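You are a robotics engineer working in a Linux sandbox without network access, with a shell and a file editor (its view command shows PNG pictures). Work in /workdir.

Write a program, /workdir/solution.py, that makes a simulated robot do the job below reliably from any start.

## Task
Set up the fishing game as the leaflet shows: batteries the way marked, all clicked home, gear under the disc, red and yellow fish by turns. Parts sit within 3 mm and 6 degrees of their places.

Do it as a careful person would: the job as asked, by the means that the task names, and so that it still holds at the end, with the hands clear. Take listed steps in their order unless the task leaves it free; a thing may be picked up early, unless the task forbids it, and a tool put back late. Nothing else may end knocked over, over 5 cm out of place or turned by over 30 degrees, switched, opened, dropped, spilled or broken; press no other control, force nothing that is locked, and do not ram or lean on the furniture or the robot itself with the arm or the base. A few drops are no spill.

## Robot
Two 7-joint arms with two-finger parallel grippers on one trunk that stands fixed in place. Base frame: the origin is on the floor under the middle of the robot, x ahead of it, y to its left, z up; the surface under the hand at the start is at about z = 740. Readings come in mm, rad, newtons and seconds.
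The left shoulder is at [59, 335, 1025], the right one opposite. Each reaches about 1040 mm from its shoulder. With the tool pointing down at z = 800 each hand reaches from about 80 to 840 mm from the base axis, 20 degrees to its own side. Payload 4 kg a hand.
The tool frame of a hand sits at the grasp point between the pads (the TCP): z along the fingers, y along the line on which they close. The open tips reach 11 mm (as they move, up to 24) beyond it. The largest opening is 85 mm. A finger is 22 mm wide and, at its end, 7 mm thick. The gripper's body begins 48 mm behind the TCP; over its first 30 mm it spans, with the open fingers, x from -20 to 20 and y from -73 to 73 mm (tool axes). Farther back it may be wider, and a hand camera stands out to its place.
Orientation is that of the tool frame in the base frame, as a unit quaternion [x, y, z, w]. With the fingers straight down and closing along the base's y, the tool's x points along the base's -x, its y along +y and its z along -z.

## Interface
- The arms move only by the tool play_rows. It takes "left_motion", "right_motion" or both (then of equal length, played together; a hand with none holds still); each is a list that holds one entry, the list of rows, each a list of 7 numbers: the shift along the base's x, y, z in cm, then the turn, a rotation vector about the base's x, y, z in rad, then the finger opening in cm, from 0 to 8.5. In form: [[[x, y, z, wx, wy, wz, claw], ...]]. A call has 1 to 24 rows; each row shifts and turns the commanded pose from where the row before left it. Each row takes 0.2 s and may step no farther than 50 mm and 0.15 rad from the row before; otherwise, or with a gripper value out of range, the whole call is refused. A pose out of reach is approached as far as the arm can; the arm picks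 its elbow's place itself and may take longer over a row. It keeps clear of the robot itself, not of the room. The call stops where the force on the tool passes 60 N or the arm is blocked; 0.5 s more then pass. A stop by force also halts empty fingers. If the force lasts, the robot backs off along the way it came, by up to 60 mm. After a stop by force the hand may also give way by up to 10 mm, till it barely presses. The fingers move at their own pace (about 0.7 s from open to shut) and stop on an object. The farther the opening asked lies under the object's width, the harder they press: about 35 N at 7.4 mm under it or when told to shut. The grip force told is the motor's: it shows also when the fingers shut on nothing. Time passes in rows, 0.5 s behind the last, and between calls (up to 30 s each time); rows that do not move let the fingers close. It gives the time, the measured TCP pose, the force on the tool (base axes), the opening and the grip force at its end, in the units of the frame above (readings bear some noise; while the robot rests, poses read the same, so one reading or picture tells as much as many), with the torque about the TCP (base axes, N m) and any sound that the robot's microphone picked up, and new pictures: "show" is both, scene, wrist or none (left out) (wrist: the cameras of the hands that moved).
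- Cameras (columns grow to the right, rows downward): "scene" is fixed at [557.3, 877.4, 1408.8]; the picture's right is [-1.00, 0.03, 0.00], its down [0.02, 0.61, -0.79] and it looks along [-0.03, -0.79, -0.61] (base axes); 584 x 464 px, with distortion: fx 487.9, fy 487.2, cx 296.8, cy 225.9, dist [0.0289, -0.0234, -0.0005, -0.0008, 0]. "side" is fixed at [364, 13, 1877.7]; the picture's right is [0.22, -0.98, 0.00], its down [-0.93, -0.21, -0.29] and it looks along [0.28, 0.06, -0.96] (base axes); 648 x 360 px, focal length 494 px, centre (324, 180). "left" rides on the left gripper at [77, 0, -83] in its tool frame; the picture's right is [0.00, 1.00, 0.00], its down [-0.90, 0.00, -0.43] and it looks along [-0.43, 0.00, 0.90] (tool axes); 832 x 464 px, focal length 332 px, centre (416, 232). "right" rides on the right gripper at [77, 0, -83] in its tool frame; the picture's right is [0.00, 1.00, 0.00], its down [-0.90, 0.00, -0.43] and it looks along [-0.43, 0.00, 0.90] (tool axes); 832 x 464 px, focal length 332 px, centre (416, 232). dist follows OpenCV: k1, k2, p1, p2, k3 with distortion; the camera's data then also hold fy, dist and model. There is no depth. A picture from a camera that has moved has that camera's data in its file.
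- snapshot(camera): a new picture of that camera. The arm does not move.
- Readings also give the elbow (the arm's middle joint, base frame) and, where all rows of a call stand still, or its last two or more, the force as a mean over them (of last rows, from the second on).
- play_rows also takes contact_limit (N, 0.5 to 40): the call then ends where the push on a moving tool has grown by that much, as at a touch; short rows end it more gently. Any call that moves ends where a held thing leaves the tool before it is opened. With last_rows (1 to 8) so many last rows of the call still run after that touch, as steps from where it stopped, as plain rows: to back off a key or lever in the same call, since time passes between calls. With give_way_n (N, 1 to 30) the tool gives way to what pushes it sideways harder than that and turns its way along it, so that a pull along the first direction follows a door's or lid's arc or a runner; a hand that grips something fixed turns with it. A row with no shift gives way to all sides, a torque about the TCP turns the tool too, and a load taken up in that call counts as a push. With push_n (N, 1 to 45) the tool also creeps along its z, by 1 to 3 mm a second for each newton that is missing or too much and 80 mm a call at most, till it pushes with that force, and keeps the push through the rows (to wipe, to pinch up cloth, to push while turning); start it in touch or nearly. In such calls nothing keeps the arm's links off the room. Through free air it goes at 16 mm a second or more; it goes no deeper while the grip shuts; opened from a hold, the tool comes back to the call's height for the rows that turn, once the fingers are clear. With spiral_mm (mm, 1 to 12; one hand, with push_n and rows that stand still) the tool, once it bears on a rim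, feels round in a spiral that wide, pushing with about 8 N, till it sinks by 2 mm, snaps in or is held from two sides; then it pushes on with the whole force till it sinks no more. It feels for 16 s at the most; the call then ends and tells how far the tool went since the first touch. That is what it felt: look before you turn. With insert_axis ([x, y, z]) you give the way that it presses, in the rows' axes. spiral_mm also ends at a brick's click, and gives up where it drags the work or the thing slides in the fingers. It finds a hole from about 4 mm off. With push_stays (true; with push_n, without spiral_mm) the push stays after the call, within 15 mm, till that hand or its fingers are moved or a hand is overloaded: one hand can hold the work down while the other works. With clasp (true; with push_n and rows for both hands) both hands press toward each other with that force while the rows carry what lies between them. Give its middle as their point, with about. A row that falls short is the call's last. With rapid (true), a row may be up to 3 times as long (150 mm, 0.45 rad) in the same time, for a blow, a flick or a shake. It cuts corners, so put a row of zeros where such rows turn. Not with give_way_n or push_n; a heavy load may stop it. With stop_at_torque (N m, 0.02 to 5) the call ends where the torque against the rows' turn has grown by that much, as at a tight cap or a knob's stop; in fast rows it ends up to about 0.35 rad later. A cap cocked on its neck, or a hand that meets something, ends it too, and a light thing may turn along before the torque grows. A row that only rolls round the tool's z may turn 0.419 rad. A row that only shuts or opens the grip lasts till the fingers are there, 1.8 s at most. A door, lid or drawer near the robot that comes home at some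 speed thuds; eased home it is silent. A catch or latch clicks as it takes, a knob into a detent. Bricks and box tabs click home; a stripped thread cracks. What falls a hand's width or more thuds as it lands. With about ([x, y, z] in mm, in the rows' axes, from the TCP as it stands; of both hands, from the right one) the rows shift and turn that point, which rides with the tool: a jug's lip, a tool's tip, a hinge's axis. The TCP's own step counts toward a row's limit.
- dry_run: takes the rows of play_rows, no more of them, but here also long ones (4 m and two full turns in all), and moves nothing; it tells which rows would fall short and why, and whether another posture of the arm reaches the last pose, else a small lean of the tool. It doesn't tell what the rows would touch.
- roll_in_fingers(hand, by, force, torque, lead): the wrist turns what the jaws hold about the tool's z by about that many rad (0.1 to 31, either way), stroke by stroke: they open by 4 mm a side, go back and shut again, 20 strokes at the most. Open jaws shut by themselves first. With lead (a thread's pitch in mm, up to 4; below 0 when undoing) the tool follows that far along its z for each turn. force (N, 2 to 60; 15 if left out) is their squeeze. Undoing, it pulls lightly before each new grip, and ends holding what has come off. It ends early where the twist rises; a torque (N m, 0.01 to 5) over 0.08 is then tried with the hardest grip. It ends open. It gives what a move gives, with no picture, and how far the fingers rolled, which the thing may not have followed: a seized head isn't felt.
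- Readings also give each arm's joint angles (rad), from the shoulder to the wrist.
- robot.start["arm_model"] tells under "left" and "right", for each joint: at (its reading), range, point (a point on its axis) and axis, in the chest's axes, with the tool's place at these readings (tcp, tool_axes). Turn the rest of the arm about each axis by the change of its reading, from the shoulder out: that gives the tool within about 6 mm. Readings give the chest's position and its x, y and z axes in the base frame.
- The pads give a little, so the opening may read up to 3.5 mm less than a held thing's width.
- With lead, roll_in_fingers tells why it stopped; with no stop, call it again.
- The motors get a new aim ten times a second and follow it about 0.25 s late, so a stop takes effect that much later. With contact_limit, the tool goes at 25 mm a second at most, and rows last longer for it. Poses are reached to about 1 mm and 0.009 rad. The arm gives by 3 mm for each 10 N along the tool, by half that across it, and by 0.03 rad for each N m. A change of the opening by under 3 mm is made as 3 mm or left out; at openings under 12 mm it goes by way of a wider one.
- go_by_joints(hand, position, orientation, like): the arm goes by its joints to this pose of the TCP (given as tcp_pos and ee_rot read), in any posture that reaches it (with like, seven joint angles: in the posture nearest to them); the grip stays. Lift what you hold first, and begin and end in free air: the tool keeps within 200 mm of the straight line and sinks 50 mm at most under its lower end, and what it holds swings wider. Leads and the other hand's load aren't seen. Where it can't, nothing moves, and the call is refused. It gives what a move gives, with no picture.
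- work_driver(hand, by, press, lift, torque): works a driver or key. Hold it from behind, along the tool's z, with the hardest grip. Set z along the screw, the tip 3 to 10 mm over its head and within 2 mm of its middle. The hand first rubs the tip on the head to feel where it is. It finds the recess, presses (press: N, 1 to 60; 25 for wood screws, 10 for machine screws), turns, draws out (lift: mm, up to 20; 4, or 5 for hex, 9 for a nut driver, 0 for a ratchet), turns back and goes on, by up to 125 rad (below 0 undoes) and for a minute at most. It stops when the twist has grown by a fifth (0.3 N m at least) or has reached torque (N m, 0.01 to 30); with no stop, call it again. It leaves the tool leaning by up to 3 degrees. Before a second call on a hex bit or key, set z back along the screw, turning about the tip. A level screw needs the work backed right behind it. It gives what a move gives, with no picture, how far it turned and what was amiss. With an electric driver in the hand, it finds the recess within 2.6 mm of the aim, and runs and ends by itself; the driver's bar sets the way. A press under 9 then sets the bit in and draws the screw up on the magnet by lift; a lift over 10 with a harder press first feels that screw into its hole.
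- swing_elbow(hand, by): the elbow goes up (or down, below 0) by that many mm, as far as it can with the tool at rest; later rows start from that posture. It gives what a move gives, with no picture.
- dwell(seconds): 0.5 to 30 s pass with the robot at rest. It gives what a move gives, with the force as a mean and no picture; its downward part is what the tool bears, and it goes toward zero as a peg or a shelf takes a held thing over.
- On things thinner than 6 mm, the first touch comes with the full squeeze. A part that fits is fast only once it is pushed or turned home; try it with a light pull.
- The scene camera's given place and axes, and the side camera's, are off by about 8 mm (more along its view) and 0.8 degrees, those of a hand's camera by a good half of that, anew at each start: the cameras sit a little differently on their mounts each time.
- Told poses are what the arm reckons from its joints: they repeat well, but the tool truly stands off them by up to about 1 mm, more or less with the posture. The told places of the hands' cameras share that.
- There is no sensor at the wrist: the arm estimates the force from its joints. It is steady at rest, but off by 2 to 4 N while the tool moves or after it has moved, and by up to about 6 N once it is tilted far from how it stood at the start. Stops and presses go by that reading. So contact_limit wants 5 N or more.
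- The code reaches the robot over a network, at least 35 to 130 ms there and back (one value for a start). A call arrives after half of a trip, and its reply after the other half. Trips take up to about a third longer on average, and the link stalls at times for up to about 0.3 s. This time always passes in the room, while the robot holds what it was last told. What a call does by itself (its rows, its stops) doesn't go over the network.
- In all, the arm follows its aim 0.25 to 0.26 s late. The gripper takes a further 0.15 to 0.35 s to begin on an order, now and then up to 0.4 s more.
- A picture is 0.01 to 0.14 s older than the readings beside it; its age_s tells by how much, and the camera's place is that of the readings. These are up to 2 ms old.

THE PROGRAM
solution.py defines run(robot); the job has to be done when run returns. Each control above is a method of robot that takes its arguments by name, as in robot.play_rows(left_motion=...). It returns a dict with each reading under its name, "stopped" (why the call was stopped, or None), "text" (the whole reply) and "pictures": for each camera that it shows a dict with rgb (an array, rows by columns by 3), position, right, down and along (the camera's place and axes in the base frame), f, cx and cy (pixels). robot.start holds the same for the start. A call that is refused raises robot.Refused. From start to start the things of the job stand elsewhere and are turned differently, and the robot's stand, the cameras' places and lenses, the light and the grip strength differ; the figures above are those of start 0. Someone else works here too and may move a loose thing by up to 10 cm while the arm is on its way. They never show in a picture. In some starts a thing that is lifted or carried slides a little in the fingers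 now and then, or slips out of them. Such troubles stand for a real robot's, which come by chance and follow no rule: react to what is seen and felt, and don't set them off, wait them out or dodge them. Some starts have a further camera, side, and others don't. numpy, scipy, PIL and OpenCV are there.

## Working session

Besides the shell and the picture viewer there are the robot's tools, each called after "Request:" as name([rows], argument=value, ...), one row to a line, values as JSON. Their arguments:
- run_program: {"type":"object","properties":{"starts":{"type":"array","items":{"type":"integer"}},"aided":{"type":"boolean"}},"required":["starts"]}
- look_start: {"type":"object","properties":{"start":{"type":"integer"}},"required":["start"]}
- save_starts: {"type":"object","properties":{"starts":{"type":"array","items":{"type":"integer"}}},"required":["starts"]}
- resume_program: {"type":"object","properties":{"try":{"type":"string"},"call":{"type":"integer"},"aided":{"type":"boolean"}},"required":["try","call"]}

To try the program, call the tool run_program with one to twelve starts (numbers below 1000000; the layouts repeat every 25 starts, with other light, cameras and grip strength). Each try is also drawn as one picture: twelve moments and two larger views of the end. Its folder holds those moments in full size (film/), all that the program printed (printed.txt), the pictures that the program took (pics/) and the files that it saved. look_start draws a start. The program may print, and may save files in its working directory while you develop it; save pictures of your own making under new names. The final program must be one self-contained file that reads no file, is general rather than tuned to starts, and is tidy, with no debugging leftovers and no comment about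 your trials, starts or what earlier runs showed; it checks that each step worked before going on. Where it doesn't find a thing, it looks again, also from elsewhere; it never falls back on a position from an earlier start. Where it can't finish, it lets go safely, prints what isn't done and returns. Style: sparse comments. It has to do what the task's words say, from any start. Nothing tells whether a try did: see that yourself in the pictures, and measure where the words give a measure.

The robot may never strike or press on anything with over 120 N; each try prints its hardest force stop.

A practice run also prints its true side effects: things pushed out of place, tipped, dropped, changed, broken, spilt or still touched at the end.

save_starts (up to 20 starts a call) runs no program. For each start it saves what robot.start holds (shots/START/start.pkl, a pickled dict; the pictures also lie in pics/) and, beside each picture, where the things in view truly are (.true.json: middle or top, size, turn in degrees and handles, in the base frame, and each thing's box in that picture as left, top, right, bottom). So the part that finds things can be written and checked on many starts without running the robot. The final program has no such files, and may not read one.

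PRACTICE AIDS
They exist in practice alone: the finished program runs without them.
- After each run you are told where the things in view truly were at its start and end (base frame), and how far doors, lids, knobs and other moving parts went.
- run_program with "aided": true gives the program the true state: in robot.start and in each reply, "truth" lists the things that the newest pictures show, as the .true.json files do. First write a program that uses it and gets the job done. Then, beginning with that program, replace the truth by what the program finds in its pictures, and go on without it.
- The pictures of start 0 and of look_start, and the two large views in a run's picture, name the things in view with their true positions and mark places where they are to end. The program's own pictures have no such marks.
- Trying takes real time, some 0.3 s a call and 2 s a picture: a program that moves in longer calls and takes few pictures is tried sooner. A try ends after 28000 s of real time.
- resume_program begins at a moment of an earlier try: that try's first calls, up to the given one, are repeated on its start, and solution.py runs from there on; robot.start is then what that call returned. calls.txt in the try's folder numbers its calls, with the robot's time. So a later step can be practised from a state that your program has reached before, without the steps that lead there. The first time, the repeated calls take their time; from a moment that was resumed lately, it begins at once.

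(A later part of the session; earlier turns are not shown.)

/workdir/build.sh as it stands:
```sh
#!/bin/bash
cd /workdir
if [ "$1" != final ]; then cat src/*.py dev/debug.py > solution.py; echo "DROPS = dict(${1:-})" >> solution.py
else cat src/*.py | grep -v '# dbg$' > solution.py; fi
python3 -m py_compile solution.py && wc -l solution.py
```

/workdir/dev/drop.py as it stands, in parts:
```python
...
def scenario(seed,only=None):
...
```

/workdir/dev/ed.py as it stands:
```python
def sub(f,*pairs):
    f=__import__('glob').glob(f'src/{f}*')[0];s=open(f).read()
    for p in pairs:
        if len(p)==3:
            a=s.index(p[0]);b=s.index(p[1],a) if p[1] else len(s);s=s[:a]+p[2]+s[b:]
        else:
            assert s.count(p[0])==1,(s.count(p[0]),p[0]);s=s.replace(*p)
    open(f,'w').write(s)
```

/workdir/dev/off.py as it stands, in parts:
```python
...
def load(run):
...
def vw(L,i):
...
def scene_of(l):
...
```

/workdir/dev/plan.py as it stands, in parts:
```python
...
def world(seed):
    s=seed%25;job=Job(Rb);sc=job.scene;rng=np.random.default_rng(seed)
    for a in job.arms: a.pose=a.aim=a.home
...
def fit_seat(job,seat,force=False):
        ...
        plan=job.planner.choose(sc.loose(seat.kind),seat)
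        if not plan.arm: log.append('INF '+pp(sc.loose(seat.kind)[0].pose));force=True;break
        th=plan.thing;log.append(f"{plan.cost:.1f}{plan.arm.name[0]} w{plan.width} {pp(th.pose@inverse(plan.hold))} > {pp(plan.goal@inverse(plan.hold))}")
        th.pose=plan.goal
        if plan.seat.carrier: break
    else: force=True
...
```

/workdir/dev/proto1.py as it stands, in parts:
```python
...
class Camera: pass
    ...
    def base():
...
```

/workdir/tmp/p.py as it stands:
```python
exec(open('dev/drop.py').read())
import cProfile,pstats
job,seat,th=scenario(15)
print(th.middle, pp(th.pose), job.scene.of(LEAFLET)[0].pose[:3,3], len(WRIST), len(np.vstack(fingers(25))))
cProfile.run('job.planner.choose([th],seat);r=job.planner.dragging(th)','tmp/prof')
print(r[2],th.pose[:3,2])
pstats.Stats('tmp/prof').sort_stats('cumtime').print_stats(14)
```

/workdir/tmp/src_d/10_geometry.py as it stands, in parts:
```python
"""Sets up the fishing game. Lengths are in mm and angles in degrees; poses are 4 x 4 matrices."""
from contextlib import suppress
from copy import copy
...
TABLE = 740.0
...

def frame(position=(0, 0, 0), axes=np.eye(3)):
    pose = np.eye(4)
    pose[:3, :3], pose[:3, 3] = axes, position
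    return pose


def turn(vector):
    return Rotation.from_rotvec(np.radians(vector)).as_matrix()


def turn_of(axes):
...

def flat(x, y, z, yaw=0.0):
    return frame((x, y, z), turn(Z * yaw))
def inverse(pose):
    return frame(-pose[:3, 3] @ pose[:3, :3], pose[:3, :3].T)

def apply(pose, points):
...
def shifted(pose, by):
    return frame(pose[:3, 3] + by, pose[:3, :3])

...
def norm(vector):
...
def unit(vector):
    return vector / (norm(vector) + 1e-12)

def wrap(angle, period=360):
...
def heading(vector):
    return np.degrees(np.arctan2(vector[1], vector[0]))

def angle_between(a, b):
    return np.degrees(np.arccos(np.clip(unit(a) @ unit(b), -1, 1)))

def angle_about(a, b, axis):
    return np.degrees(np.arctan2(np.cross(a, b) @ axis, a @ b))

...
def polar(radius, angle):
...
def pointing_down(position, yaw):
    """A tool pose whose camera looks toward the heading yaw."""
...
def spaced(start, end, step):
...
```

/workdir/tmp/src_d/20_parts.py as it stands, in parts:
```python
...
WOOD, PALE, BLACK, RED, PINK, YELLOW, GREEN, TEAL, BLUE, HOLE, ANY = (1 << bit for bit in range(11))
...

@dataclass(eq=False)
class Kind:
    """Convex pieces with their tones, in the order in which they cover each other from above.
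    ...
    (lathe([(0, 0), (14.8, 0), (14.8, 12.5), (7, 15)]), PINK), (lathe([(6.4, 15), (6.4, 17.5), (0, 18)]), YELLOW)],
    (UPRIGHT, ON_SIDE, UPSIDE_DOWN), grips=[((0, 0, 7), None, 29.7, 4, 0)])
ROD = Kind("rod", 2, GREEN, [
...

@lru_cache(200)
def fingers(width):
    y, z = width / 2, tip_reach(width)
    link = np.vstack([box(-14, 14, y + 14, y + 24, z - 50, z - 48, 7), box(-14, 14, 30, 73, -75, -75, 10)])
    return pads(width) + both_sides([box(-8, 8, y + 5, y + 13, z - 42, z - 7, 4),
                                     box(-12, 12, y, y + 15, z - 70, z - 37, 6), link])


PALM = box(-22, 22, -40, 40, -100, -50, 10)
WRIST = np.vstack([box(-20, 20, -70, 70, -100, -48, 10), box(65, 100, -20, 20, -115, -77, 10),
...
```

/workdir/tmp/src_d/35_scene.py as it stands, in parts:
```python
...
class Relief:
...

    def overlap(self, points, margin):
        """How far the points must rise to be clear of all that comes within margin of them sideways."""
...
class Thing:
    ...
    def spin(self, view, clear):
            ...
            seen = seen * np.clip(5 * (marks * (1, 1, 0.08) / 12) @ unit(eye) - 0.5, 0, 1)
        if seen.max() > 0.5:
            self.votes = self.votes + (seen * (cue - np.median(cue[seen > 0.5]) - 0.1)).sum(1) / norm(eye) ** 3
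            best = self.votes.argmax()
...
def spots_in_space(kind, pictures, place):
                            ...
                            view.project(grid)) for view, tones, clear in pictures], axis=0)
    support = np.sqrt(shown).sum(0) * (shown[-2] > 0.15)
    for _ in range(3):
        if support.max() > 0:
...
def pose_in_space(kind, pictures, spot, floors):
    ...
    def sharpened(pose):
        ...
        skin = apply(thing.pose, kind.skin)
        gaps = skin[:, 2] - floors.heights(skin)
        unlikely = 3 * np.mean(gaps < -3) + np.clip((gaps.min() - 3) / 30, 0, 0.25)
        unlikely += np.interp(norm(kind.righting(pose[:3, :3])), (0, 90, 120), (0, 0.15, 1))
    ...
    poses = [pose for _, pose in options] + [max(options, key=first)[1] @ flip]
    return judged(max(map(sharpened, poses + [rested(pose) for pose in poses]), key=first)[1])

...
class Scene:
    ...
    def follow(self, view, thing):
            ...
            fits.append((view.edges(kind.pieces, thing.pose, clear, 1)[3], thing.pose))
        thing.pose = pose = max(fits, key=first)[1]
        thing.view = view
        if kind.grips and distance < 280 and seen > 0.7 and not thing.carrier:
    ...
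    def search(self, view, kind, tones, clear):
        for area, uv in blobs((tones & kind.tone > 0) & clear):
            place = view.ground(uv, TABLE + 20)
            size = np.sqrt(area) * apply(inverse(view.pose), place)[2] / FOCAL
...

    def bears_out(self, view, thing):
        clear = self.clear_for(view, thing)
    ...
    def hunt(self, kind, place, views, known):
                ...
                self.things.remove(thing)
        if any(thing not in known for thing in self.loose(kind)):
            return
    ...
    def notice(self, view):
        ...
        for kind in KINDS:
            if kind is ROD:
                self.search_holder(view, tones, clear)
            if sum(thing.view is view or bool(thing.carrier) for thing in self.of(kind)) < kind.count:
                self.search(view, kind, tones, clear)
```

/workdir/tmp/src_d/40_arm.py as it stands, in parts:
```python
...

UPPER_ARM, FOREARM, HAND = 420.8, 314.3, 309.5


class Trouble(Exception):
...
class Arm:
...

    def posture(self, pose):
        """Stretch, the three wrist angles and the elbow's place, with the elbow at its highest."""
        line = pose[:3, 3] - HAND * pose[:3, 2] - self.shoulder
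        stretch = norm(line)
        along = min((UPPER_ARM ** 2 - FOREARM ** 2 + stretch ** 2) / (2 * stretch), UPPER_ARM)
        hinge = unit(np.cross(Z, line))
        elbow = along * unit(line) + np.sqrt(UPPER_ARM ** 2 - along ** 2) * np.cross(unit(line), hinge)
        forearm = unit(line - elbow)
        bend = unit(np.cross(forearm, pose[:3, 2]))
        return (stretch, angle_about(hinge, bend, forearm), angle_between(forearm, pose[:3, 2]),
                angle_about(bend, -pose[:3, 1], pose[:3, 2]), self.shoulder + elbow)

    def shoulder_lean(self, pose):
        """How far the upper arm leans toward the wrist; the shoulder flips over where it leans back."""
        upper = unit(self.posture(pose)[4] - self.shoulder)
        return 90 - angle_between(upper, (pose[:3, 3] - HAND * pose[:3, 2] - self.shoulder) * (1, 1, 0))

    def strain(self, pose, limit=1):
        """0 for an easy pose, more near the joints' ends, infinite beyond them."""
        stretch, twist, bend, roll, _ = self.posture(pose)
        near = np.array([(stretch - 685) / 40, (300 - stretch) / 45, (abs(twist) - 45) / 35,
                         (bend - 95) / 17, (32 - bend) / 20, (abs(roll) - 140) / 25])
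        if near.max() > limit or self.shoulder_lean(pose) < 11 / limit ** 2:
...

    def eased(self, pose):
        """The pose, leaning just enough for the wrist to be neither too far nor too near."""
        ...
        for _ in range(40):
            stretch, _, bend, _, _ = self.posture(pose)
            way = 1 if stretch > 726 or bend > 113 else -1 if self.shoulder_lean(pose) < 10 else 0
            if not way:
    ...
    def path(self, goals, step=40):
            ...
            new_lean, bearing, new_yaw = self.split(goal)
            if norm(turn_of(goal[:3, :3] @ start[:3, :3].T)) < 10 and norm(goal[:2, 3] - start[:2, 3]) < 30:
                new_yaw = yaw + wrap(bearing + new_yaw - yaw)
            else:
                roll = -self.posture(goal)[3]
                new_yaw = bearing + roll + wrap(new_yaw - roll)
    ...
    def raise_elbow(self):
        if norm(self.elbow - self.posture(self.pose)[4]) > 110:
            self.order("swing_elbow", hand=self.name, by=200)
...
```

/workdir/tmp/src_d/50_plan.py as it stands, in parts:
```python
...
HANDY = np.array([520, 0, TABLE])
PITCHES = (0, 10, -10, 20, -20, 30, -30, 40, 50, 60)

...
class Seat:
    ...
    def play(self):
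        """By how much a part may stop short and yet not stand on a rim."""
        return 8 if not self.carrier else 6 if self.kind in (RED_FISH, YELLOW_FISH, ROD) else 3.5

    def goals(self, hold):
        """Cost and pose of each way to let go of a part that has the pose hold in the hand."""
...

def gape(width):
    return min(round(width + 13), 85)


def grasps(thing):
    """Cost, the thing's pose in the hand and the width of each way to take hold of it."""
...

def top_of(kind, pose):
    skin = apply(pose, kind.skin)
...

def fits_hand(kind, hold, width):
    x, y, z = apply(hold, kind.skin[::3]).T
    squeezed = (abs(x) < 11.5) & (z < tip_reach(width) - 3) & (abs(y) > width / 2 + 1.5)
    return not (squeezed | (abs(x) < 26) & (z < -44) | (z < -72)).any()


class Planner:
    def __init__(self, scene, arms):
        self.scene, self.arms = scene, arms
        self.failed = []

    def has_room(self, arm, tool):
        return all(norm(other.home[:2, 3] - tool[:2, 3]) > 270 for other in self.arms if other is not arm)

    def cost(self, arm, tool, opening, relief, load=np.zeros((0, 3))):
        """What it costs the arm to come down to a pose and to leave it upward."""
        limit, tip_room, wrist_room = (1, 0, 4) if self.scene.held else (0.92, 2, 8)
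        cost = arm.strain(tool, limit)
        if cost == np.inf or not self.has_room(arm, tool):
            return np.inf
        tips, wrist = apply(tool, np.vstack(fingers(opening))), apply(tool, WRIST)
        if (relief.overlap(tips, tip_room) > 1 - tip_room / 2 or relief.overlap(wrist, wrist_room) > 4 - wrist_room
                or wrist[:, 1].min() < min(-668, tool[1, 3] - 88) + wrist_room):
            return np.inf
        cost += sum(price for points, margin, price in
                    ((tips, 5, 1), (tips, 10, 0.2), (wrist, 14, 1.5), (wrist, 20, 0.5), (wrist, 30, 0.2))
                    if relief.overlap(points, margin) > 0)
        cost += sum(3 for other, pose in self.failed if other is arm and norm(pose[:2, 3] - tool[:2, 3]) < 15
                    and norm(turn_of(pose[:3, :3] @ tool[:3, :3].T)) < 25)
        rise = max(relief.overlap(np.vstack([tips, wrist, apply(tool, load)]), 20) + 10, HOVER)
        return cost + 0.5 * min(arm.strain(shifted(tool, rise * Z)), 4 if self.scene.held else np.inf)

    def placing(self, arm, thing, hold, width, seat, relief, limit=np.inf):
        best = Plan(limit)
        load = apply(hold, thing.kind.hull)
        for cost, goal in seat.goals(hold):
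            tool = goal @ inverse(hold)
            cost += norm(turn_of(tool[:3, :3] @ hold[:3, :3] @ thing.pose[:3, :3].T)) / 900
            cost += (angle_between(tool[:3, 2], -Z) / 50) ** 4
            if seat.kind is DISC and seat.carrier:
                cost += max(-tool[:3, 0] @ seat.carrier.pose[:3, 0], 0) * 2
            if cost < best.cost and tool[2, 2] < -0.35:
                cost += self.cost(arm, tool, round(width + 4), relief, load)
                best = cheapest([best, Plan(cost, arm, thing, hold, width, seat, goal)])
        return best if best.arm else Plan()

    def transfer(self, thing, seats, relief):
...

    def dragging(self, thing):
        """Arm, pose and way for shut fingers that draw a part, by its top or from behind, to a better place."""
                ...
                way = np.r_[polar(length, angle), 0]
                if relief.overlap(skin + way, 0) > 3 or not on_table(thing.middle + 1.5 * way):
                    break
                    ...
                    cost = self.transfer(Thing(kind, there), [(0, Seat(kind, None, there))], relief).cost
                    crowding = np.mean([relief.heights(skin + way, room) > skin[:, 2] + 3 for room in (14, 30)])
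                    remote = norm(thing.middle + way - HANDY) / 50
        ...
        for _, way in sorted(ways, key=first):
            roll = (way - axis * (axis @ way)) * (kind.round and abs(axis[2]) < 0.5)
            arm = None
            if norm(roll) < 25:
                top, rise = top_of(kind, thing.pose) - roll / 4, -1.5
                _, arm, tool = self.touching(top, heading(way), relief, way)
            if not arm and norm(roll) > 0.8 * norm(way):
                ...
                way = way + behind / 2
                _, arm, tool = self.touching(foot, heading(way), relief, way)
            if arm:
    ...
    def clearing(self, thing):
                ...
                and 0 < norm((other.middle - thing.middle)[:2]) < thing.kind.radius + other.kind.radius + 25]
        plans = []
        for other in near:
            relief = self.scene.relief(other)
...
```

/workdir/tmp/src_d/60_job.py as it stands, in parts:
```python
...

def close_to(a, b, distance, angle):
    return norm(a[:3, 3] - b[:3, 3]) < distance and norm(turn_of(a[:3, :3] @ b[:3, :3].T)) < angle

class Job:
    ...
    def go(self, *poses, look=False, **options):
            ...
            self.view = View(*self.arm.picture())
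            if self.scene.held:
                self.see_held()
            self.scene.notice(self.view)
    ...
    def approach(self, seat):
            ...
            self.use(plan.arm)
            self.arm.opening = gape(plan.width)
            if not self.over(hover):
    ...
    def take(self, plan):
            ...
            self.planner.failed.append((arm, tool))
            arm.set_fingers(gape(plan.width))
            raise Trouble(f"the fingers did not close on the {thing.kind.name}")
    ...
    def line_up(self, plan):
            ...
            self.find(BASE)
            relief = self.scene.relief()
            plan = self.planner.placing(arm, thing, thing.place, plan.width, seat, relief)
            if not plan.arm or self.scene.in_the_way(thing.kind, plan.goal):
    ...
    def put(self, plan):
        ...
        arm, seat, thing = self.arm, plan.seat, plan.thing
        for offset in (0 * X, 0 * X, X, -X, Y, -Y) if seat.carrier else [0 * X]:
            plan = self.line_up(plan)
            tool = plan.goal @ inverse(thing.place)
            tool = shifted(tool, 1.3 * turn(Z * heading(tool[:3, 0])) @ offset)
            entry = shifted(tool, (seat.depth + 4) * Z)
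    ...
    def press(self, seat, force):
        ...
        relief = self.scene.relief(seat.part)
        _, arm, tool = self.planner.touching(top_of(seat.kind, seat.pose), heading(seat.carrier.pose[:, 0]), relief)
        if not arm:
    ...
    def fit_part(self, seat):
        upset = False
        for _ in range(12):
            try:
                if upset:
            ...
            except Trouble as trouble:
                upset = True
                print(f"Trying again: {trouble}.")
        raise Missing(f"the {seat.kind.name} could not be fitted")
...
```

```bash
cd /workdir && cat > tmp/e.py <<'EOF'
exec(open('dev/ed.py').read())
sub('10',
('def frame(','def turn(vector)','''def frame(position=(0, 0, 0), axes=np.eye(3)):
    pose = np.zeros(axes.shape[:-2] + (4, 4))
    pose[..., :3, :3], pose[..., :3, 3], pose[..., 3, 3] = axes, position, 1
    return pose


'''),
('def flat(','''def turn_between(a, b):
    trace = (a[..., :3, :3] * b[..., :3, :3]).sum((-1, -2))
    return np.degrees(np.arccos(np.clip((trace - 1) / 2, -1, 1)))


def flat('''),
('''    return frame(-pose[:3, 3] @ pose[:3, :3], pose[:3, :3].T)''','''    return np.linalg.inv(pose)'''),
('frame(pose[:3, 3] + by, pose[:3, :3])','frame(pose[..., :3, 3] + by, pose[..., :3, :3])'),
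('vector / (norm(vector) + 1e-12)','vector / (norm(vector)[..., None] + 1e-12)'),
('np.arctan2(vector[1], vector[0])','np.arctan2(vector[..., 1], vector[..., 0])'),
('np.clip(unit(a) @ unit(b), -1, 1)','np.clip((unit(a) * unit(b)).sum(-1), -1, 1)'),
('np.arctan2(np.cross(a, b) @ axis, a @ b)','np.arctan2((np.cross(a, b) * axis).sum(-1), (a * b).sum(-1))'),
)
sub('40',
('    def posture(','    def eased(','''    def posture(self, pose):
        """Stretch, the three wrist angles, the upper arm's lean and the elbow's place, with the elbow at its highest."""
        axis = pose[..., :3, 2]
        line = pose[..., :3, 3] - HAND * axis - self.shoulder
        stretch = norm(line)
        along = np.minimum((UPPER_ARM ** 2 - FOREARM ** 2 + stretch ** 2) / (2 * stretch), UPPER_ARM)[..., None]
        hinge = unit(np.cross(Z, line))
        upper = along * unit(line) + np.sqrt(UPPER_ARM ** 2 - along ** 2) * np.cross(unit(line), hinge)
        forearm = unit(line - upper)
        bend = unit(np.cross(forearm, axis))
        return Posture(stretch, angle_about(hinge, bend, forearm), angle_between(forearm, axis),
                       angle_about(bend, -pose[..., :3, 1], axis), 90 - angle_between(upper, line * (1, 1, 0)),
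                       self.shoulder + upper)

    def strain(self, pose, limit=1):
        """0 for an easy pose, more near the joints' ends, infinite beyond them or where the shoulder flips over."""
        stretch, twist, bend, roll, lean, _ = self.posture(pose)
        near = np.array([(stretch - 685) / 40, (300 - stretch) / 45, (abs(twist) - 45) / 35,
                         (bend - 95) / 17, (32 - bend) / 20, (abs(roll) - 140) / 25])
        return np.where((near.max(0) > limit) | (lean < 11 / limit ** 2), np.inf, (np.maximum(near, 0) ** 2).sum(0))

'''),
('''            stretch, _, bend, _, _ = self.posture(pose)
            way = 1 if stretch > 726 or bend > 113 else -1 if self.shoulder_lean(pose) < 10 else 0''','''            posture = self.posture(pose)
            way = 1 if posture.stretch > 726 or posture.bend > 113 else -1 if posture.lean < 10 else 0'''),
('if norm(turn_of(goal[:3, :3] @ start[:3, :3].T)) < 10','if turn_between(goal, start) < 10'),
('-self.posture(goal)[3]','-self.posture(goal).roll'),
('self.posture(self.pose)[4]','self.posture(self.pose).elbow'),
('314.3, 309.5\n','314.3, 309.5\nPosture = namedtuple("Posture", "stretch twist bend roll lean elbow")\n'),
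('''"""Stretch, the three wrist angles, the upper arm's lean and the elbow's place, with the elbow at its highest."""''','''"""How the arm stands for a pose of the tool, with the elbow at its highest."""'''),
)
sub('10',('from contextlib','from collections import namedtuple\nfrom contextlib'))
sub('20',("grips=[((0, 0, 7), None, 29.7, 4, 0)])","grips=[((0, 0, 7), None, 29.7, 4, 0), ((0, 0, 11), None, 29.7, 4, 2)])"),
('''PALM = box''','''@lru_cache(200)
def hand_hull(width):
    return corners(np.vstack([*fingers(width), WRIST]))


PALM = box'''))
sub('50',
('PITCHES = (0, 10, -10, 20, -20, 30, -30, 40, 50, 60)','PITCHES = (0, 10, -10, 20, -20, 30, -30, 40, -40, 45, 50, 55, 60)'),
('return 8 if not self.carrier else 6 if self.kind in (RED_FISH, YELLOW_FISH, ROD) else 3.5','return {ROD: 16, RED_FISH: 6, YELLOW_FISH: 6}.get(self.kind, 3.5) if self.carrier else 8'),
('    def goals(self, hold):','@dataclass\nclass Plan','''    def goals(self, holds):
        """The costs of the ways to let go of a part, and their poses for each of its poses in the hand."""
        costs, spins = np.zeros(360 // self.kind.period), np.tile(range(0, 360, self.kind.period), (len(holds), 1))
        level = 90 - heading(holds[:, None, 1])
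        if abs(self.place[2, 2]) < 0.5:
            costs, spins = (np.zeros(2), level + (0, 180)) if self.kind.round else (costs, spins)
        elif self.free < np.inf:
            costs, spins = np.r_[costs, [self.free] * 18], np.c_[spins, level + range(0, 360, 20)]
        turns = turn(spins.reshape(-1, 1) * Z).reshape(*spins.shape, 3, 3)
        return costs, shifted(self.pose, self.release * Z) @ frame(axes=turns)


'''),
('def grasps(thing):','def top_of','''def fits_hand(kind, hold, width):
    x, y, z = apply(hold, kind.skin[::3]).T
    squeezed = (abs(x) < 11.5) & (z < tip_reach(width) - 3) & (abs(y) > width / 2 + 1.5)
    return not (squeezed | (abs(x) < 26) & (z < -44) | (z < -72)).any()


@lru_cache(50)
def grasps(kind, *up):
    """For each grip of a part whose direction up is given: costs, the part's poses in the hand, and the width."""
    up, angles, found = unit(np.array(up)), np.arange(0, 360, 15), []
    if abs(up[2]) < 0.97:
        angles = heading(up) + np.r_[angles, -10, -5, 5, 10, 170, 175, 185, 190] + 90
    for point, directions, width, depth, cost in kind.grips:
        costs, holds = [], []
        for across in directions or [np.r_[polar(1, angle), 0] for angle in angles]:
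            roll, rise = abs(across @ up), unit(up - across * (across @ up))
            for pitch in PITCHES if roll < 0.55 else ():
                along = turn(across * pitch) @ -rise
                axes = np.column_stack([np.cross(across, along), across, along])
                tool = frame(point - axes @ (np.clip(-pitch / 6, -4, 4), 0, tip_reach(width) - depth), axes)
                lowest = ((apply(tool, fingers(width)[0]) - point) @ rise).min()
                hold = inverse(shifted(tool, -rise * (lowest + depth)))
                if fits_hand(kind, hold, width):
                    costs.append(cost + 5 * roll + abs(pitch) / 40 + (pitch / 40) ** 2)
                    holds.append(hold)
        if holds:
            found.append((np.array(costs), np.array(holds), width))
    return found


'''),
('''def fits_hand(kind, hold, width):
    x, y, z = apply(hold, kind.skin[::3]).T
    squeezed = (abs(x) < 11.5) & (z < tip_reach(width) - 3) & (abs(y) > width / 2 + 1.5)
    return not (squeezed | (abs(x) < 26) & (z < -44) | (z < -72)).any()


class Planner:''','class Planner:'),
('class Planner:','    def dragging','''class Planner:
    def __init__(self, scene, arms):
        self.scene, self.arms = scene, arms
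        self.failed, self.daring = [], 0

    def has_room(self, arm, tools):
        other, = set(self.arms) - {arm}
        return norm(other.home[:2, 3] - tools[..., :2, 3]) > 270

    def reaching(self, arm, tools, opening, limit):
        """What the poses cost the arm, the things on the table aside."""
        slack, hull = 4 * bool(self.scene.held or self.daring), hand_hull(opening)
        costs = np.where(self.has_room(arm, tools) & (tools[..., 2, 2] < -0.35), 0, np.inf)
        costs[costs == 0] = arm.strain(tools[costs == 0], limit)
        fair = tools[costs < np.inf]
        y, z = ((fair[:, 1:3, :3] @ hull.T).min(2) + fair[:, 1:3, 3]).T
        extra = np.where((z < TABLE - 1 - self.daring) | (y < np.minimum(-660, fair[:, 1, 3] - 80) - slack), np.inf, 0)
        for other, pose in self.failed:
            extra += 3 * (other is arm) * (norm(pose[:2, 3] - fair[:, :2, 3]) < 15) * (turn_between(pose, fair) < 25)
        costs[costs < np.inf] += extra
        return costs

    def crowding(self, arm, tool, opening, relief, load=np.zeros((0, 3))):
        """What it costs to come down between the things to a pose and to leave it upward."""
        tip_room, wrist_room = (0, 4) if self.scene.held or self.daring else (2, 8)
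        tips, wrist = apply(tool, np.vstack(fingers(opening))), apply(tool, WRIST)
        if (relief.overlap(tips, tip_room) > 1 - tip_room / 2 + self.daring
                or relief.overlap(wrist, wrist_room) > 4 - wrist_room):
            return np.inf
        cost = sum(price for points, margin, price in
                   ((tips, 5, 1), (tips, 10, 0.2), (wrist, 14, 1.5), (wrist, 20, 0.5), (wrist, 30, 0.2))
                   if relief.overlap(points, margin) > 0)
        rise = max(relief.overlap(np.vstack([tips, wrist, apply(tool, load)]), 20) + 10, HOVER)
        return cost + 0.5 * min(arm.strain(shifted(tool, rise * Z)), 4 if self.scene.held or self.daring else np.inf)

    def gape(self, width):
        return min(round(width + (7 if self.daring else 13)), 85)

    def picks(self, thing, limit):
        """Arm, costs, poses in the hand and width of the ways to have hold of the thing."""
        if thing is self.scene.held:
            yield thing.carrier, np.zeros(1), thing.place[None], thing.carrier.width
            return
        for (costs, holds, width), arm in product(grasps(thing.kind, *thing.pose[2, :3].round(3)), self.arms):
            tools = thing.pose @ inverse(holds)
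            way = norm(tools[:, :2, 3] - arm.pose[:2, 3]) + 2 * turn_between(tools, arm.pose)
            costs = costs + np.minimum(way / 100, 0.4) + way / 5000 + self.reaching(arm, tools, self.gape(width), limit)
            if costs.min() < np.inf:
                yield arm, costs[costs < np.inf], holds[costs < np.inf], width

    def placings(self, arm, thing, holds, width, seat, limit):
        """Costs and poses of the ways to let go at the seat, for each pose in the hand."""
        costs, goals = seat.goals(holds)
        tools = goals @ inverse(holds)[:, None]
        costs = costs + turn_between(goals, thing.pose) / 900 + (angle_between(tools[..., :3, 2], -Z) / 50) ** 4
        if seat.kind is DISC and seat.carrier:
            costs += 2 * np.maximum(-tools[..., :3, 0] @ seat.carrier.pose[:3, 0], 0)
        return costs + self.reaching(arm, tools, round(width + 4), limit), goals

    def transfer(self, thing, seats, relief):
        """The cheapest way to take the thing to one of the seats, which come with a cost."""
        held, best = thing is self.scene.held, Plan()
        limit = 1 if held else 0.92 if thing in self.scene.things else 0.82
        for arm, costs, holds, width in self.picks(thing, limit):
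            @lru_cache(None)
            def taking(hold):
                return 0 if held else self.crowding(arm, thing.pose @ inverse(holds[hold]), self.gape(width), relief,
                                                    apply(holds[hold], thing.kind.hull))
            for extra, seat in sorted(seats, key=first):
                if extra + costs.min() >= best.cost:
                    break
                bounds, goals = self.placings(arm, thing, holds, width, seat, limit)
                bounds += extra + costs[:, None]
                for hold, goal in zip(*np.unravel_index(np.argsort(bounds, None), bounds.shape)):
                    if bounds[hold, goal] >= best.cost:
                        break
                    if bounds[hold, goal] + taking(hold) < best.cost:
                        cost = bounds[hold, goal] + taking(hold) + self.crowding(
                            arm, goals[hold, goal] @ inverse(holds[hold]), round(width + 4), relief,
                            apply(holds[hold], thing.kind.hull))
                        best = cheapest([best, Plan(cost, arm, thing, holds[hold], width, seat, goals[hold, goal])])
        return best

    def touching(self, top, yaw, relief, way=0 * X):
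        """Arm and pose for shut fingers, best lengthwise along yaw, that touch a point and go some way."""
        options = list(product(range(0, 360, 15), PITCHES))
        tools = np.array([pointing_down(top, yaw + aside) @ frame(axes=turn(Y * pitch))
                          @ frame((8.2 * np.sign(pitch), 0, -tip_reach(0))) for aside, pitch in options])
        shifts, best = spaced(0 * X, way, 30) + Z, (np.inf, None, None)
        for arm in self.arms:
            costs = np.array([abs(pitch) / 20 + abs(wrap(aside, 180)) / 90 for aside, pitch in options])
            costs += 0.5 * (norm(arm.pose[:3, 3] - top) > 200) + turn_between(tools, arm.pose) / 100
            costs += sum(self.reaching(arm, shifted(tools, shift), 0, 0.92) for shift in shifts)
            for cost, tool in sorted(zip(costs, tools), key=first):
                for shift in shifts:
                    if cost < best[0]:
                        cost += self.crowding(arm, shifted(tool, shift), 0, relief)
                best = min(best, (cost, arm, tool), key=first)
        return best[1:]

'''),
('''def gape(width):
    return min(round(width + 13), 85)


''',''),
('_, arm, tool = self.touching(top','arm, tool = self.touching(top'),
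('_, arm, tool = self.touching(foot','arm, tool = self.touching(foot'),
('(kind.round and abs(axis[2]) < 0.5)\n','(kind.round and kind is not ROD and abs(axis[2]) < 0.5)\n'),
)
sub('60',
('norm(turn_of(a[:3, :3] @ b[:3, :3].T)) < angle','turn_between(a, b) < angle'),
('self.arm.opening = gape(plan.width)','self.arm.opening = self.planner.gape(plan.width)'),
('arm.set_fingers(gape(plan.width))','arm.set_fingers(self.planner.gape(plan.width))'),
('''            relief = self.scene.relief()
            plan = self.planner.placing(arm, thing, thing.place, plan.width, seat, relief)''','''            plan = self.planner.transfer(thing, [(0, seat)], self.scene.relief())'''),
('_, arm, tool = self.planner.touching','arm, tool = self.planner.touching'),
('''        plans = []
        for rank, rest in enumerate(thing.kind.rests):''','''        if self.scene.held:
            arm.move(shifted(arm.aim, (TABLE''','''        spots = [(cost + 5 * rank, spot) for rank, rest in enumerate(thing.kind.rests)
                 for cost, spot in self.planner.spots(thing, rest, relief)]
        plan = self.planner.transfer(thing, spots, relief)
        with suppress(Trouble):
            if plan.arm:
                self.put(plan)
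'''),
)
EOF
python tmp/e.py; sed -i 's/job=Job(Rb);sc=job.scene;/job=Job(Rb);sc=job.scene;sc.base.doubted=False;/' dev/plan.py; export OMP_NUM_THREADS=1 OPENBLAS_NUM_THREADS=1; python tmp/p.py | cut -c1-140 | grep -v "^$"
```

```text
[ 785.33 -100.6   745.86] [ 717. -114.  746.] y-79 t90 [869. -23. 740.] 1490 976
[-15.85  18.02  -1.5 ] [0.98 0.2  0.  ]
Thu Dec 24 05:55:06 2026    tmp/prof
         1265342 function calls (1265298 primitive calls) in 2.417 seconds
   Ordered by: cumulative time
   List reduced from 215 to 14 due to restriction <14>
   ncalls  tottime  percall  cumtime  percall filename:lineno(function)
        1    0.000    0.000    2.417    2.417 {built-in method builtins.exec}
        1    0.002    0.002    2.417    2.417 <string>:1(<module>)
        1    0.000    0.000    2.179    2.179 src/50_plan.py:240(choose)
       42    0.013    0.000    1.484    0.035 src/50_plan.py:153(transfer)
     1511    0.023    0.000    1.016    0.001 src/35_scene.py:21(heights)
       17    0.899    0.053    0.899    0.053 {dilate}
        2    0.000    0.000    0.807    0.404 src/50_plan.py:224(spots)
      375    0.015    0.000    0.700    0.002 src/50_plan.py:132(picks)
     1040    0.055    0.000    0.567    0.001 src/50_plan.py:103(reaching)
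      616    0.020    0.000    0.529    0.001 src/50_plan.py:144(placings)
     1192    0.027    0.000    0.526    0.000 src/40_arm.py:63(strain)
     1192    0.041    0.000    0.489    0.000 src/40_arm.py:49(posture)
        2    0.053    0.027    0.387    0.194 src/50_plan.py:64(grasps)
```

```bash
cd /workdir && export OMP_NUM_THREADS=1 OPENBLAS_NUM_THREADS=1; cat > tmp/p.py <<'EOF'
exec(open('dev/drop.py').read())
job,seat,th=scenario(int(sys.argv[1]));pl=job.planner;r=job.scene.relief(th)
print([(t.kind.name,t.middle.round()) for t in job.scene.things if t.kind in (ROD,HOLDER,BASE)])
for arm,costs,holds,w in pl.picks(th,0.92):
    c=[pl.crowding(arm,th.pose@inverse(h),pl.gape(w),r,apply(h,th.kind.hull)) for h in holds]
    print(arm.name,w,len(costs),np.isfinite(c).sum(),(costs+c).min().round(1))
for rest in th.kind.rests:
    sp=pl.spots(th,rest,r);print(len(sp),[(round(c,1),apply(s.pose,th.kind.middle).round()[:2]) for c,s in sp[::max(1,len(sp)//3)]]);print(np.round([pl.transfer(th,[x],r).cost for x in sp],0),np.round([pl.transfer(Thing(th.kind,x[1].pose),[(0,seat)],r).cost for x in sp],0))
EOF
python tmp/p.py 15
```

```text
[('base', array([558., -60., 776.])), ('rod', array([676., -29., 830.])), ('rod', array([ 785., -101.,  746.])), ('holder', array([ 579., -271.,  760.]))]
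left 11.8 26 0 inf
right 11.8 21 7 2.6
left 11.8 40 1 9.4
right 11.8 31 11 5.0
left 11.8 32 2 8.6
right 11.8 22 4 6.0
left 5 2 0 inf
right 5 16 8 5.9
4 [(np.float64(0.9), array([572., 148.])), (np.float64(1.0), array([720., 104.])), (np.float64(1.1), array([424., 178.])), (np.float64(1.3), array([ 395., -222.]))]
[inf inf inf inf] [1. 1. 1. 0.]
24 [(np.float64(0.9), array([572., 148.])), (np.float64(1.0), array([720., 104.])), (np.float64(1.1), array([424., 178.]))]
[inf inf inf inf inf inf inf inf inf inf inf inf inf inf inf inf inf inf inf inf inf inf inf inf] [ 6.  7.  6.  6.  6.  7.  7.  6.  6.  7.  6.  7. 10. inf inf inf  7.  6.  6.  7.  6.  6.  6.  6.]
```

```bash
cd /workdir && export OMP_NUM_THREADS=1 OPENBLAS_NUM_THREADS=1; python - <<'EOF'
exec(open('dev/ed.py').read())
sub('50',('(np.zeros(2), level + (0, 180))','(np.zeros(2), level + heading(self.place[2]) + (0, 180))'))
EOF
(timeout 550 python dev/drop.py 0 100 > tmp/d1.txt 2>&1 &) ; timeout 550 python dev/drop.py 100 200 > tmp/d2.txt 2>&1; sleep 20; cat tmp/d1.txt tmp/d2.txt | grep -c ok; grep -h "FAIL\|TOTAL\|Error" tmp/d1.txt tmp/d2.txt; cat tmp/d1.txt tmp/d2.txt | grep "^ok" | grep "rod\|cap\|cover" | head -30
```

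```text
200
TOTAL 100 100
TOTAL 100 100
ok   7 rod [108. 112.   6.] t90 4s drag60 8l:30>60
ok   9 hub cap [-123.   19.    9.] t180 3s 15r:60>30 6r:50>40
ok   13 rod [137. 194.   6.] t90 1s 7l:40>50
ok   14 cover [ 337. -110.   18.] t180 2s 20r:40>50 10r:40>50 1l:0>0
ok   15 rod [271.  28.   6.] t90 2s 12r:10>10 6l:45>45
ok   18 rod [229. 101.   6.] t90 2s 12r:0>0 5l:45>45
ok   20 rod [241. 102.   6.] t90 0s 6r:40>50
ok   24 hub cap [-29.  94.  29.] t90 5s drag24 6l:50>40
ok   26 rod [234. 167.   6.] t90 1s 6r:40>50
ok   29 rod [ 258. -148.    6.] t90 1s 7r:30>60
ok   32 rod [263. 192.   6.] t90 0s 6l:40>50
ok   33 rod [216.  58.   6.] t90 1s 8r:40>50
ok   36 hub cap [27. 45. 59.] t180 3s 13l:55>35 6l:50>40
ok   37 cover [ 243. -177.   33.] t90 2s 16r:0>0 10l:40>50 1r:0>0
ok   39 rod [236. -79.   6.] t90 1s 7r:40>50
ok   45 rod [198. 101.   6.] t90 1s 7r:40>50
ok   51 hub cap [-47. 128.   9.] t180 4s 15r:60>30 6l:50>40
ok   52 rod [ 106. -144.    6.] t90 1s 6r:40>50
ok   55 rod [248. -37.  16.] t90 1s 14r:31>60 1r:0>0
ok   56 hub cap [ -28. -152.    9.] t0 0s 0l:0>0
ok   60 cover [138. 128.  35.] t90 3s 18l:20>20 10l:40>50 1r:10>10
ok   61 hub cap [-19.  66.  59.] t180 3s 13l:55>35 6l:50>40
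ok   65 cover [247. -80.  18.] t0 0s 1r:0>0
ok   66 rod [100. -43.  57.] t90 0s 4r:40>50
ok   71 rod [ 165. -145.    6.] t90 2s 11r:0>0 5r:40>50
ok   72 rod [ 220. -127.    6.] t90 1s 6l:40>50
ok   74 cover [  92. -145.   33.] t90 1s 11r:40>50 1l:0>0
ok   80 rod [152. 162.   6.] t90 2s 13r:11>10 5l:45>45
ok   86 rod [ 132. -158.    6.] t90 1s 6r:40>50
ok   89 rod [313. -58.   6.] t90 1s 9r:40>50
```

```bash
cd /workdir && export OMP_NUM_THREADS=1 OPENBLAS_NUM_THREADS=1; python - <<'EOF'
exec(open('dev/ed.py').read())
sub('35',
('''    def overlap(self, points, margin):''','''    def sunk(self, points, margin=0):
        """The share of the points that are inside the things."""
        return np.mean(self.heights(points, margin) > points[:, 2] + 3)

    def overlap(self, points, margin):'''),
('''        gaps = skin[:, 2] - floors.heights(skin)
        unlikely = 3 * np.mean(gaps < -3) + np.clip((gaps.min() - 3) / 30, 0, 0.25)''','''        unlikely = 3 * floors.sunk(skin) + np.clip(-(floors.overlap(skin, 0) + 3) / 30, 0, 0.25)'''),
('        if seen.max() > 0.5:\n            self.votes','        if seen.max() > 0.5 and self.pose[2, 2] > 0.8:\n            self.votes'),
('blobs((tones & kind.tone > 0) & clear):\n            place','blobs((tones & (kind.tone & ~BLACK) > 0) & clear):\n            place'),
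('    def bears_out(','        if any(thing not in known','''    def borne_out(self, thing, views):
        """Whether the thing lies plainly on the table, as all pictures that show it agree."""
        kind, skin, verdicts = thing.kind, apply(thing.pose, thing.kind.skin), []
        for view in views:
            clear = self.clear_for(view, thing)
            match, seen, _ = likeness(view, kind, thing.pose, view.tones, clear, 1)
            if seen > 0.6:
                verdicts.append(match > 0.65 and view.edges(kind.pieces, thing.pose, clear, 3)[3] > 0.45)
        plain = skin[:, 2].min() < TABLE + 2 and self.floors(kind).sunk(skin) < 0.005
        return any(verdicts) and all(verdicts) and (plain or kind is ROD and thing.pose[2, 2] > 0.98)

    def hunt(self, kind, place, views, known):
        """Finds a part that may lie in any way, in pictures of one place from several sides."""
        for thing in [thing for thing in self.things if thing.kind.grips and not thing.carrier and thing not in known]:
            if not self.borne_out(thing, views):
                self.things.remove(thing)
'''),
('''            thing.pose = pose
            thing.match = round(match, 2)  # dbg''','''            thing.pose = pose = shifted(pose, max(TABLE - apply(pose, kind.hull)[:, 2].min(), 0) * Z)
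            thing.match = round(match, 2)  # dbg'''),
)
sub('50',
('''                if relief.overlap(skin + way, 0) > 3 or not''','''                if relief.sunk(skin + way) > relief.sunk(skin) or not'''),
('np.mean([relief.heights(skin + way, room) > skin[:, 2] + 3 for room in (14, 30)])','np.mean([relief.sunk(skin + way, room) for room in (14, 30)])'),
)
sub('60',
('''            if not plan.arm:
                self.drag(things[0])
                continue''','''            if not plan.arm:
                self.lost = things[0]
                self.drag(things[0])
                continue'''),
('for offset in (0 * X, 0 * X, X, -X, Y, -Y) if seat.carrier else [0 * X]:','for offset in OFFSETS if seat.carrier else OFFSETS[:1]:'),
('shifted(tool, 1.3 * turn(Z * heading(tool[:3, 0])) @ offset)','shifted(tool, turn(Z * heading(tool[:3, 0])) @ offset)'),
('def close_to(','''OFFSETS = [0 * X, 0 * X] + [sign * way for way in (1.3 * X, 1.3 * Y, 3.5 * X, 3 * Y, 6.5 * X) for sign in (1, -1)]


def close_to('''),
('''        upset = False
        for _ in range(12):
            try:''','''        upset, troubles = False, 0
        for _ in range(16):
            self.planner.daring = min(troubles // 3, 2)
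            try:'''),
('                upset = True\n','                upset, troubles = True, troubles + 1\n'),
)
EOF
python dev/plan.py 0 25 | cut -c1-200 | tr '\n' ';'; cat dev/rehunt.py; grep -n "held" runs/018_start304/out.txt | sed -n '/p134/,/p138/p' | cut -c1-200
```

```text
0 4s battery:5.7r,1.4l cover:12.1l,1.4l;1 2s;2 2s;3 2s;4 2s;5 2s;6 2s;7 2s;8 2s;9 2s;10 2s;11 2s;12 2s;13 3s gear:6.3r,1.8r;14 2s;15 2s;16 2s;17 2s;18 3s;19 2s;20 2s;21 2s;22 2s;23 2s;24 2s;# replays every hunt of some runs offline, forcing the search in space
exec(open('dev/off.py').read())
import re
def pp(T): return f"{T[:3, 3].round()} t{angle_between(T[:3, 2], Z):.0f}"
for run in sorted(g[5:] for a in sys.argv[1:] for g in glob.glob(f'runs/{a}')):
    L=load(run)
    for x in open(f'runs/{run}/out.txt'):
        m=re.search(r'p(\d+) c\d+\s+HUNT ([a-z ]+) \[(.*?)\]',x)
        if not m: continue
        i=int(m[1]);kind=BYNAME[m[2]];place=np.array(m[3].split(),float)
        if __import__('os').environ.get('P') and str(i) not in __import__('os').environ['P'].split(','): continue
        if 'base' not in dict(L[i]['things']): continue
        sc=scene_of(L[i]);sc.base.doubted=False;views=[vw(L,j) for j in (i-2,i-1,i)]
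        old=[apply(P,kind.middle) for n,P in L[i-4].get('things',L[i-5].get('things',[])) if n==kind.name]
        sc.things=[t for t in sc.things if t.kind is not kind or any(norm(t.middle-o)<8 for o in old)];known=sc.things[:]
        t=time.time();sc.hunt(kind,place,views,known)
        T=[t for j in (i,i-1,i-2) for t in L[j]['truth'] if NAMES.get(t['name']) is kind];o=[]
        for th in sc.of(kind):
            if th not in known: q=min(T,key=lambda t:norm(t['centre']-th.middle));o+=[th.match,th.askew,pp(th.pose),'d',(th.middle-q['centre']).round(1),'true tilt',q['tilt']]
        print(run[4:],i,kind.name,f'{time.time()-t:.0f}s',*o,flush=True)
```

```bash
cd /workdir && export OMP_NUM_THREADS=1 OPENBLAS_NUM_THREADS=1; timeout 570 python dev/rehunt.py '018*' | cut -c1-170; ./build.sh "{'*':0.6,'rod':1,'cover':1,'hub cap':1}"
```

```text
start304 23 battery 7s 0.84 False [ 454. -353.  753.] t90 d [ 0.1  1.3 -0.2] true tilt 54
start304 32 battery 7s 0.83 False [ 425. -355.  753.] t90 d [-0.3  1.2 -0.2] true tilt 55
start304 61 disc 12s 0.98 False [470.  96. 740.] t0 d [0.1 0.2 0.5] true tilt 0
start304 104 yellow fish 6s 0.86 False [611. 318. 740.] t0 d [-1.   0.2  0. ] true tilt 0
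start304 130 rod 15s 0.93 False [ 558. -250.  755.] t90 d [-0.8 -0.3  1.5] true tilt 90
start304 150 rod 13s 0.92 False [543.  70. 745.] t66 d [-2.   0.4  4.2] true tilt 67
start311 17 battery 8s 0.85 False [ 651. -195.  753.] t90 d [-0.3  0.  -0.2] true tilt 48
start311 60 cover 40s
start311 83 gear 6s 0.95 False [584. -71. 760.] t0 d [-0.5 -1.5  0.4] true tilt 0
start311 106 hub cap 8s 0.95 True [ 513. -200.  760.] t172 d [-0.6 -0.9  1.8] true tilt 170
start311 172 red fish 0s
start311 180 red fish 7s 0.91 False [578. 233. 751.] t88 d [ 0.4 -0.6  0.1] true tilt 90
start311 195 red fish 11s
start311 231 red fish 0s
start311 260 yellow fish 8s 0.87 True [548. 137. 755.] t96 d [-0.7  0.7  0.5] true tilt 90
start311 287 yellow fish 7s 0.78 False [587. -63. 790.] t0 d [ 0.8  0.8 -0.2] true tilt 0
start311 300 rod 0s
start311 307 rod 13s 0.83 False [434. 156. 748.] t90 d [1.2 1.3 1.2] true tilt 90
start311 318 rod 0s
start311 332 rod 14s 0.93 False [693.  92. 746.] t85 d [ 0.  -0.3  3.2] true tilt 86
start313 16 battery 7s 0.67 False [ 162. -361.  753.] t90 d [-334.9  -52.1   -0.2] true tilt 123
start313 23 battery 7s 0.84 False [ 381. -255.  753.] t90 d [ 0.2 -0.2 -0.2] true tilt 113
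start313 39 battery 8s 0.87 False [ 785. -347.  753.] t90 d [ 1.  -0.3 -0.2] true tilt 25
start313 55 cover 0s
start313 73 gear 5s 0.95 False [ 626. -475.  740.] t0 d [0.2 0.1 0.5] true tilt 0
start313 102 red fish 6s 0.96 False [657. 139. 751.] t88 d [-1.1  0.2  0.1] true tilt 90
start313 120 red fish 0s
start313 160 yellow fish 6s 0.92 False [590. -21. 751.] t88 d [-0.8  0.2  0.1] true tilt 90
start313 198 rod 13s 0.83 False [ 736. -313.  753.] t90 d [-0.1  0.1  5.2] true tilt 90
2023 solution.py
```

```bash
cd /workdir && export OMP_NUM_THREADS=1 OPENBLAS_NUM_THREADS=1; python - <<'EOF'
exec(open('dev/ed.py').read())
sub('35',
('(shown[-2] > 0.15)\n','(shown[-2] > 0.15) * on_table(grid)\n'),
('''    return judged(max(map(sharpened''','''    if kind is ROD:
        poses = [pose @ flat(0, 0, 0, heading(pose[2]) + 90) for pose in poses]
    return judged(max(map(sharpened'''),
)
EOF
cat > tmp/p.py <<'EOF'
exec(open('dev/off.py').read())
L=load('018_start311');i=60;kind=COVER
sc=scene_of(L[i]);sc.base.doubted=False;views=[vw(L,j) for j in (i-2,i-1,i)]
print([(t.kind.name,t.middle.round()) for t in sc.things if norm(t.middle[:2]-(670,-137))<90])
sc.things=[t for t in sc.things if t.kind is not kind]
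for clean in (0,1):
    if clean: sc.things=[t for t in sc.things if not(t.kind is YELLOW_FISH and norm(t.middle[:2]-(670,-137))<90)]
    pictures=[(v,*sc.unexplained(v)) for v in views]
    for spot in spots_in_space(kind,pictures,np.array([679,-26,786.])):
        thing=Thing(kind,frame(spot-kind.middle+8*Z));near=[(v,t,c&sc.clear_for(v,thing)) for v,t,c in pictures]
        m,P=pose_in_space(kind,near,spot,sc.floors(kind));print(clean,spot,m,apply(P,kind.middle),angle_between(P[:3,2],Z),heading(P[:,0]));break
print([t for t in L[60]['truth'] if 'cover' in t['name']][0]['centre'])
EOF
python tmp/p.py
```

```text
[('yellow fish', array([ 656., -139.,  775.])), ('yellow fish', array([ 704., -128.,  752.])), ('cover', array([ 669., -137.,  758.]))]
0 [ 669. -116.  760.] 0.4653410280607546 [ 673.36 -132.19  783.56] 91.77640832323517 -28.096168170263397
1 [ 669. -146.  745.] 0.9800754763765611 [ 672.67 -130.25  756.54] 165.04727868749916 68.16286421094351
[674.0, -134.0, 772.0]
```

```bash
cd /workdir && export OMP_NUM_THREADS=1 OPENBLAS_NUM_THREADS=1; sed -i 's/for clean in (0,1)/for clean in (1,)/' tmp/p.py; sed -i "1a exec(open('src/35_scene.py').read().replace('        return judged(thing.pose)[0] + np.mean(shares)','        print(angle_between(thing.pose[:3,2],Z).round(),thing.middle.round(),np.round([judged(thing.pose)[0],*shares,unlikely],2),np.round([v.edges(kind.pieces[2:],thing.pose,c,2)[3] for v,_,c in pictures],2))\\\\n        return judged(thing.pose)[0] + np.mean(shares)'))" tmp/p.py; python tmp/p.py
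```

```text
[('yellow fish', array([ 656., -139.,  775.])), ('yellow fish', array([ 704., -128.,  752.])), ('cover', array([ 669., -137.,  758.]))]
21.0 [ 674. -133.  772.] [0.98 0.39 0.42 0.66 0.02] [0.35 0.23 0.26]
165.0 [ 673. -130.  757.] [0.98 0.44 0.72 0.71 0.16] [0.1  0.13 0.1 ]
148.0 [ 671. -137.  747.] [0.94 0.3  0.37 0.5  1.25] [0.12 0.07 0.16]
42.0 [ 669. -124.  760.] [0.93 0.22 0.37 0.36 1.07] [0.07 0.09 0.09]
44.0 [ 677. -119.  768.] [0.94 0.3  0.24 0.34 0.72] [0.08 0.06 0.15]
165.0 [ 673. -130.  756.] [0.98 0.47 0.72 0.7  0.18] [0.1  0.13 0.09]
6.0 [ 671. -135.  761.] [0.93 0.28 0.2  0.48 0.33] [0.07 0.07 0.14]
165.0 [ 673. -130.  756.] [0.98 0.44 0.72 0.67 0.16] [0.1  0.13 0.09]
175.0 [ 673. -134.  751.] [0.94 0.18 0.32 0.49 0.91] [0.1  0.1  0.17]
91.0 [ 668. -122.  788.] [0.75 0.11 0.08 0.1  0.  ] [0.23 0.15 0.18]
89.0 [ 675. -123.  789.] [0.73 0.09 0.09 0.05 0.05] [0.13 0.14 0.1 ]
165.0 [ 673. -130.  757.] [0.98 0.44 0.72 0.75 0.15] [0.1  0.13 0.09]
1 [ 669. -146.  745.] 0.9800754763765611 [ 672.67 -130.25  756.54] 165.04727868749916 68.16286421094351
[674.0, -134.0, 772.0]
```

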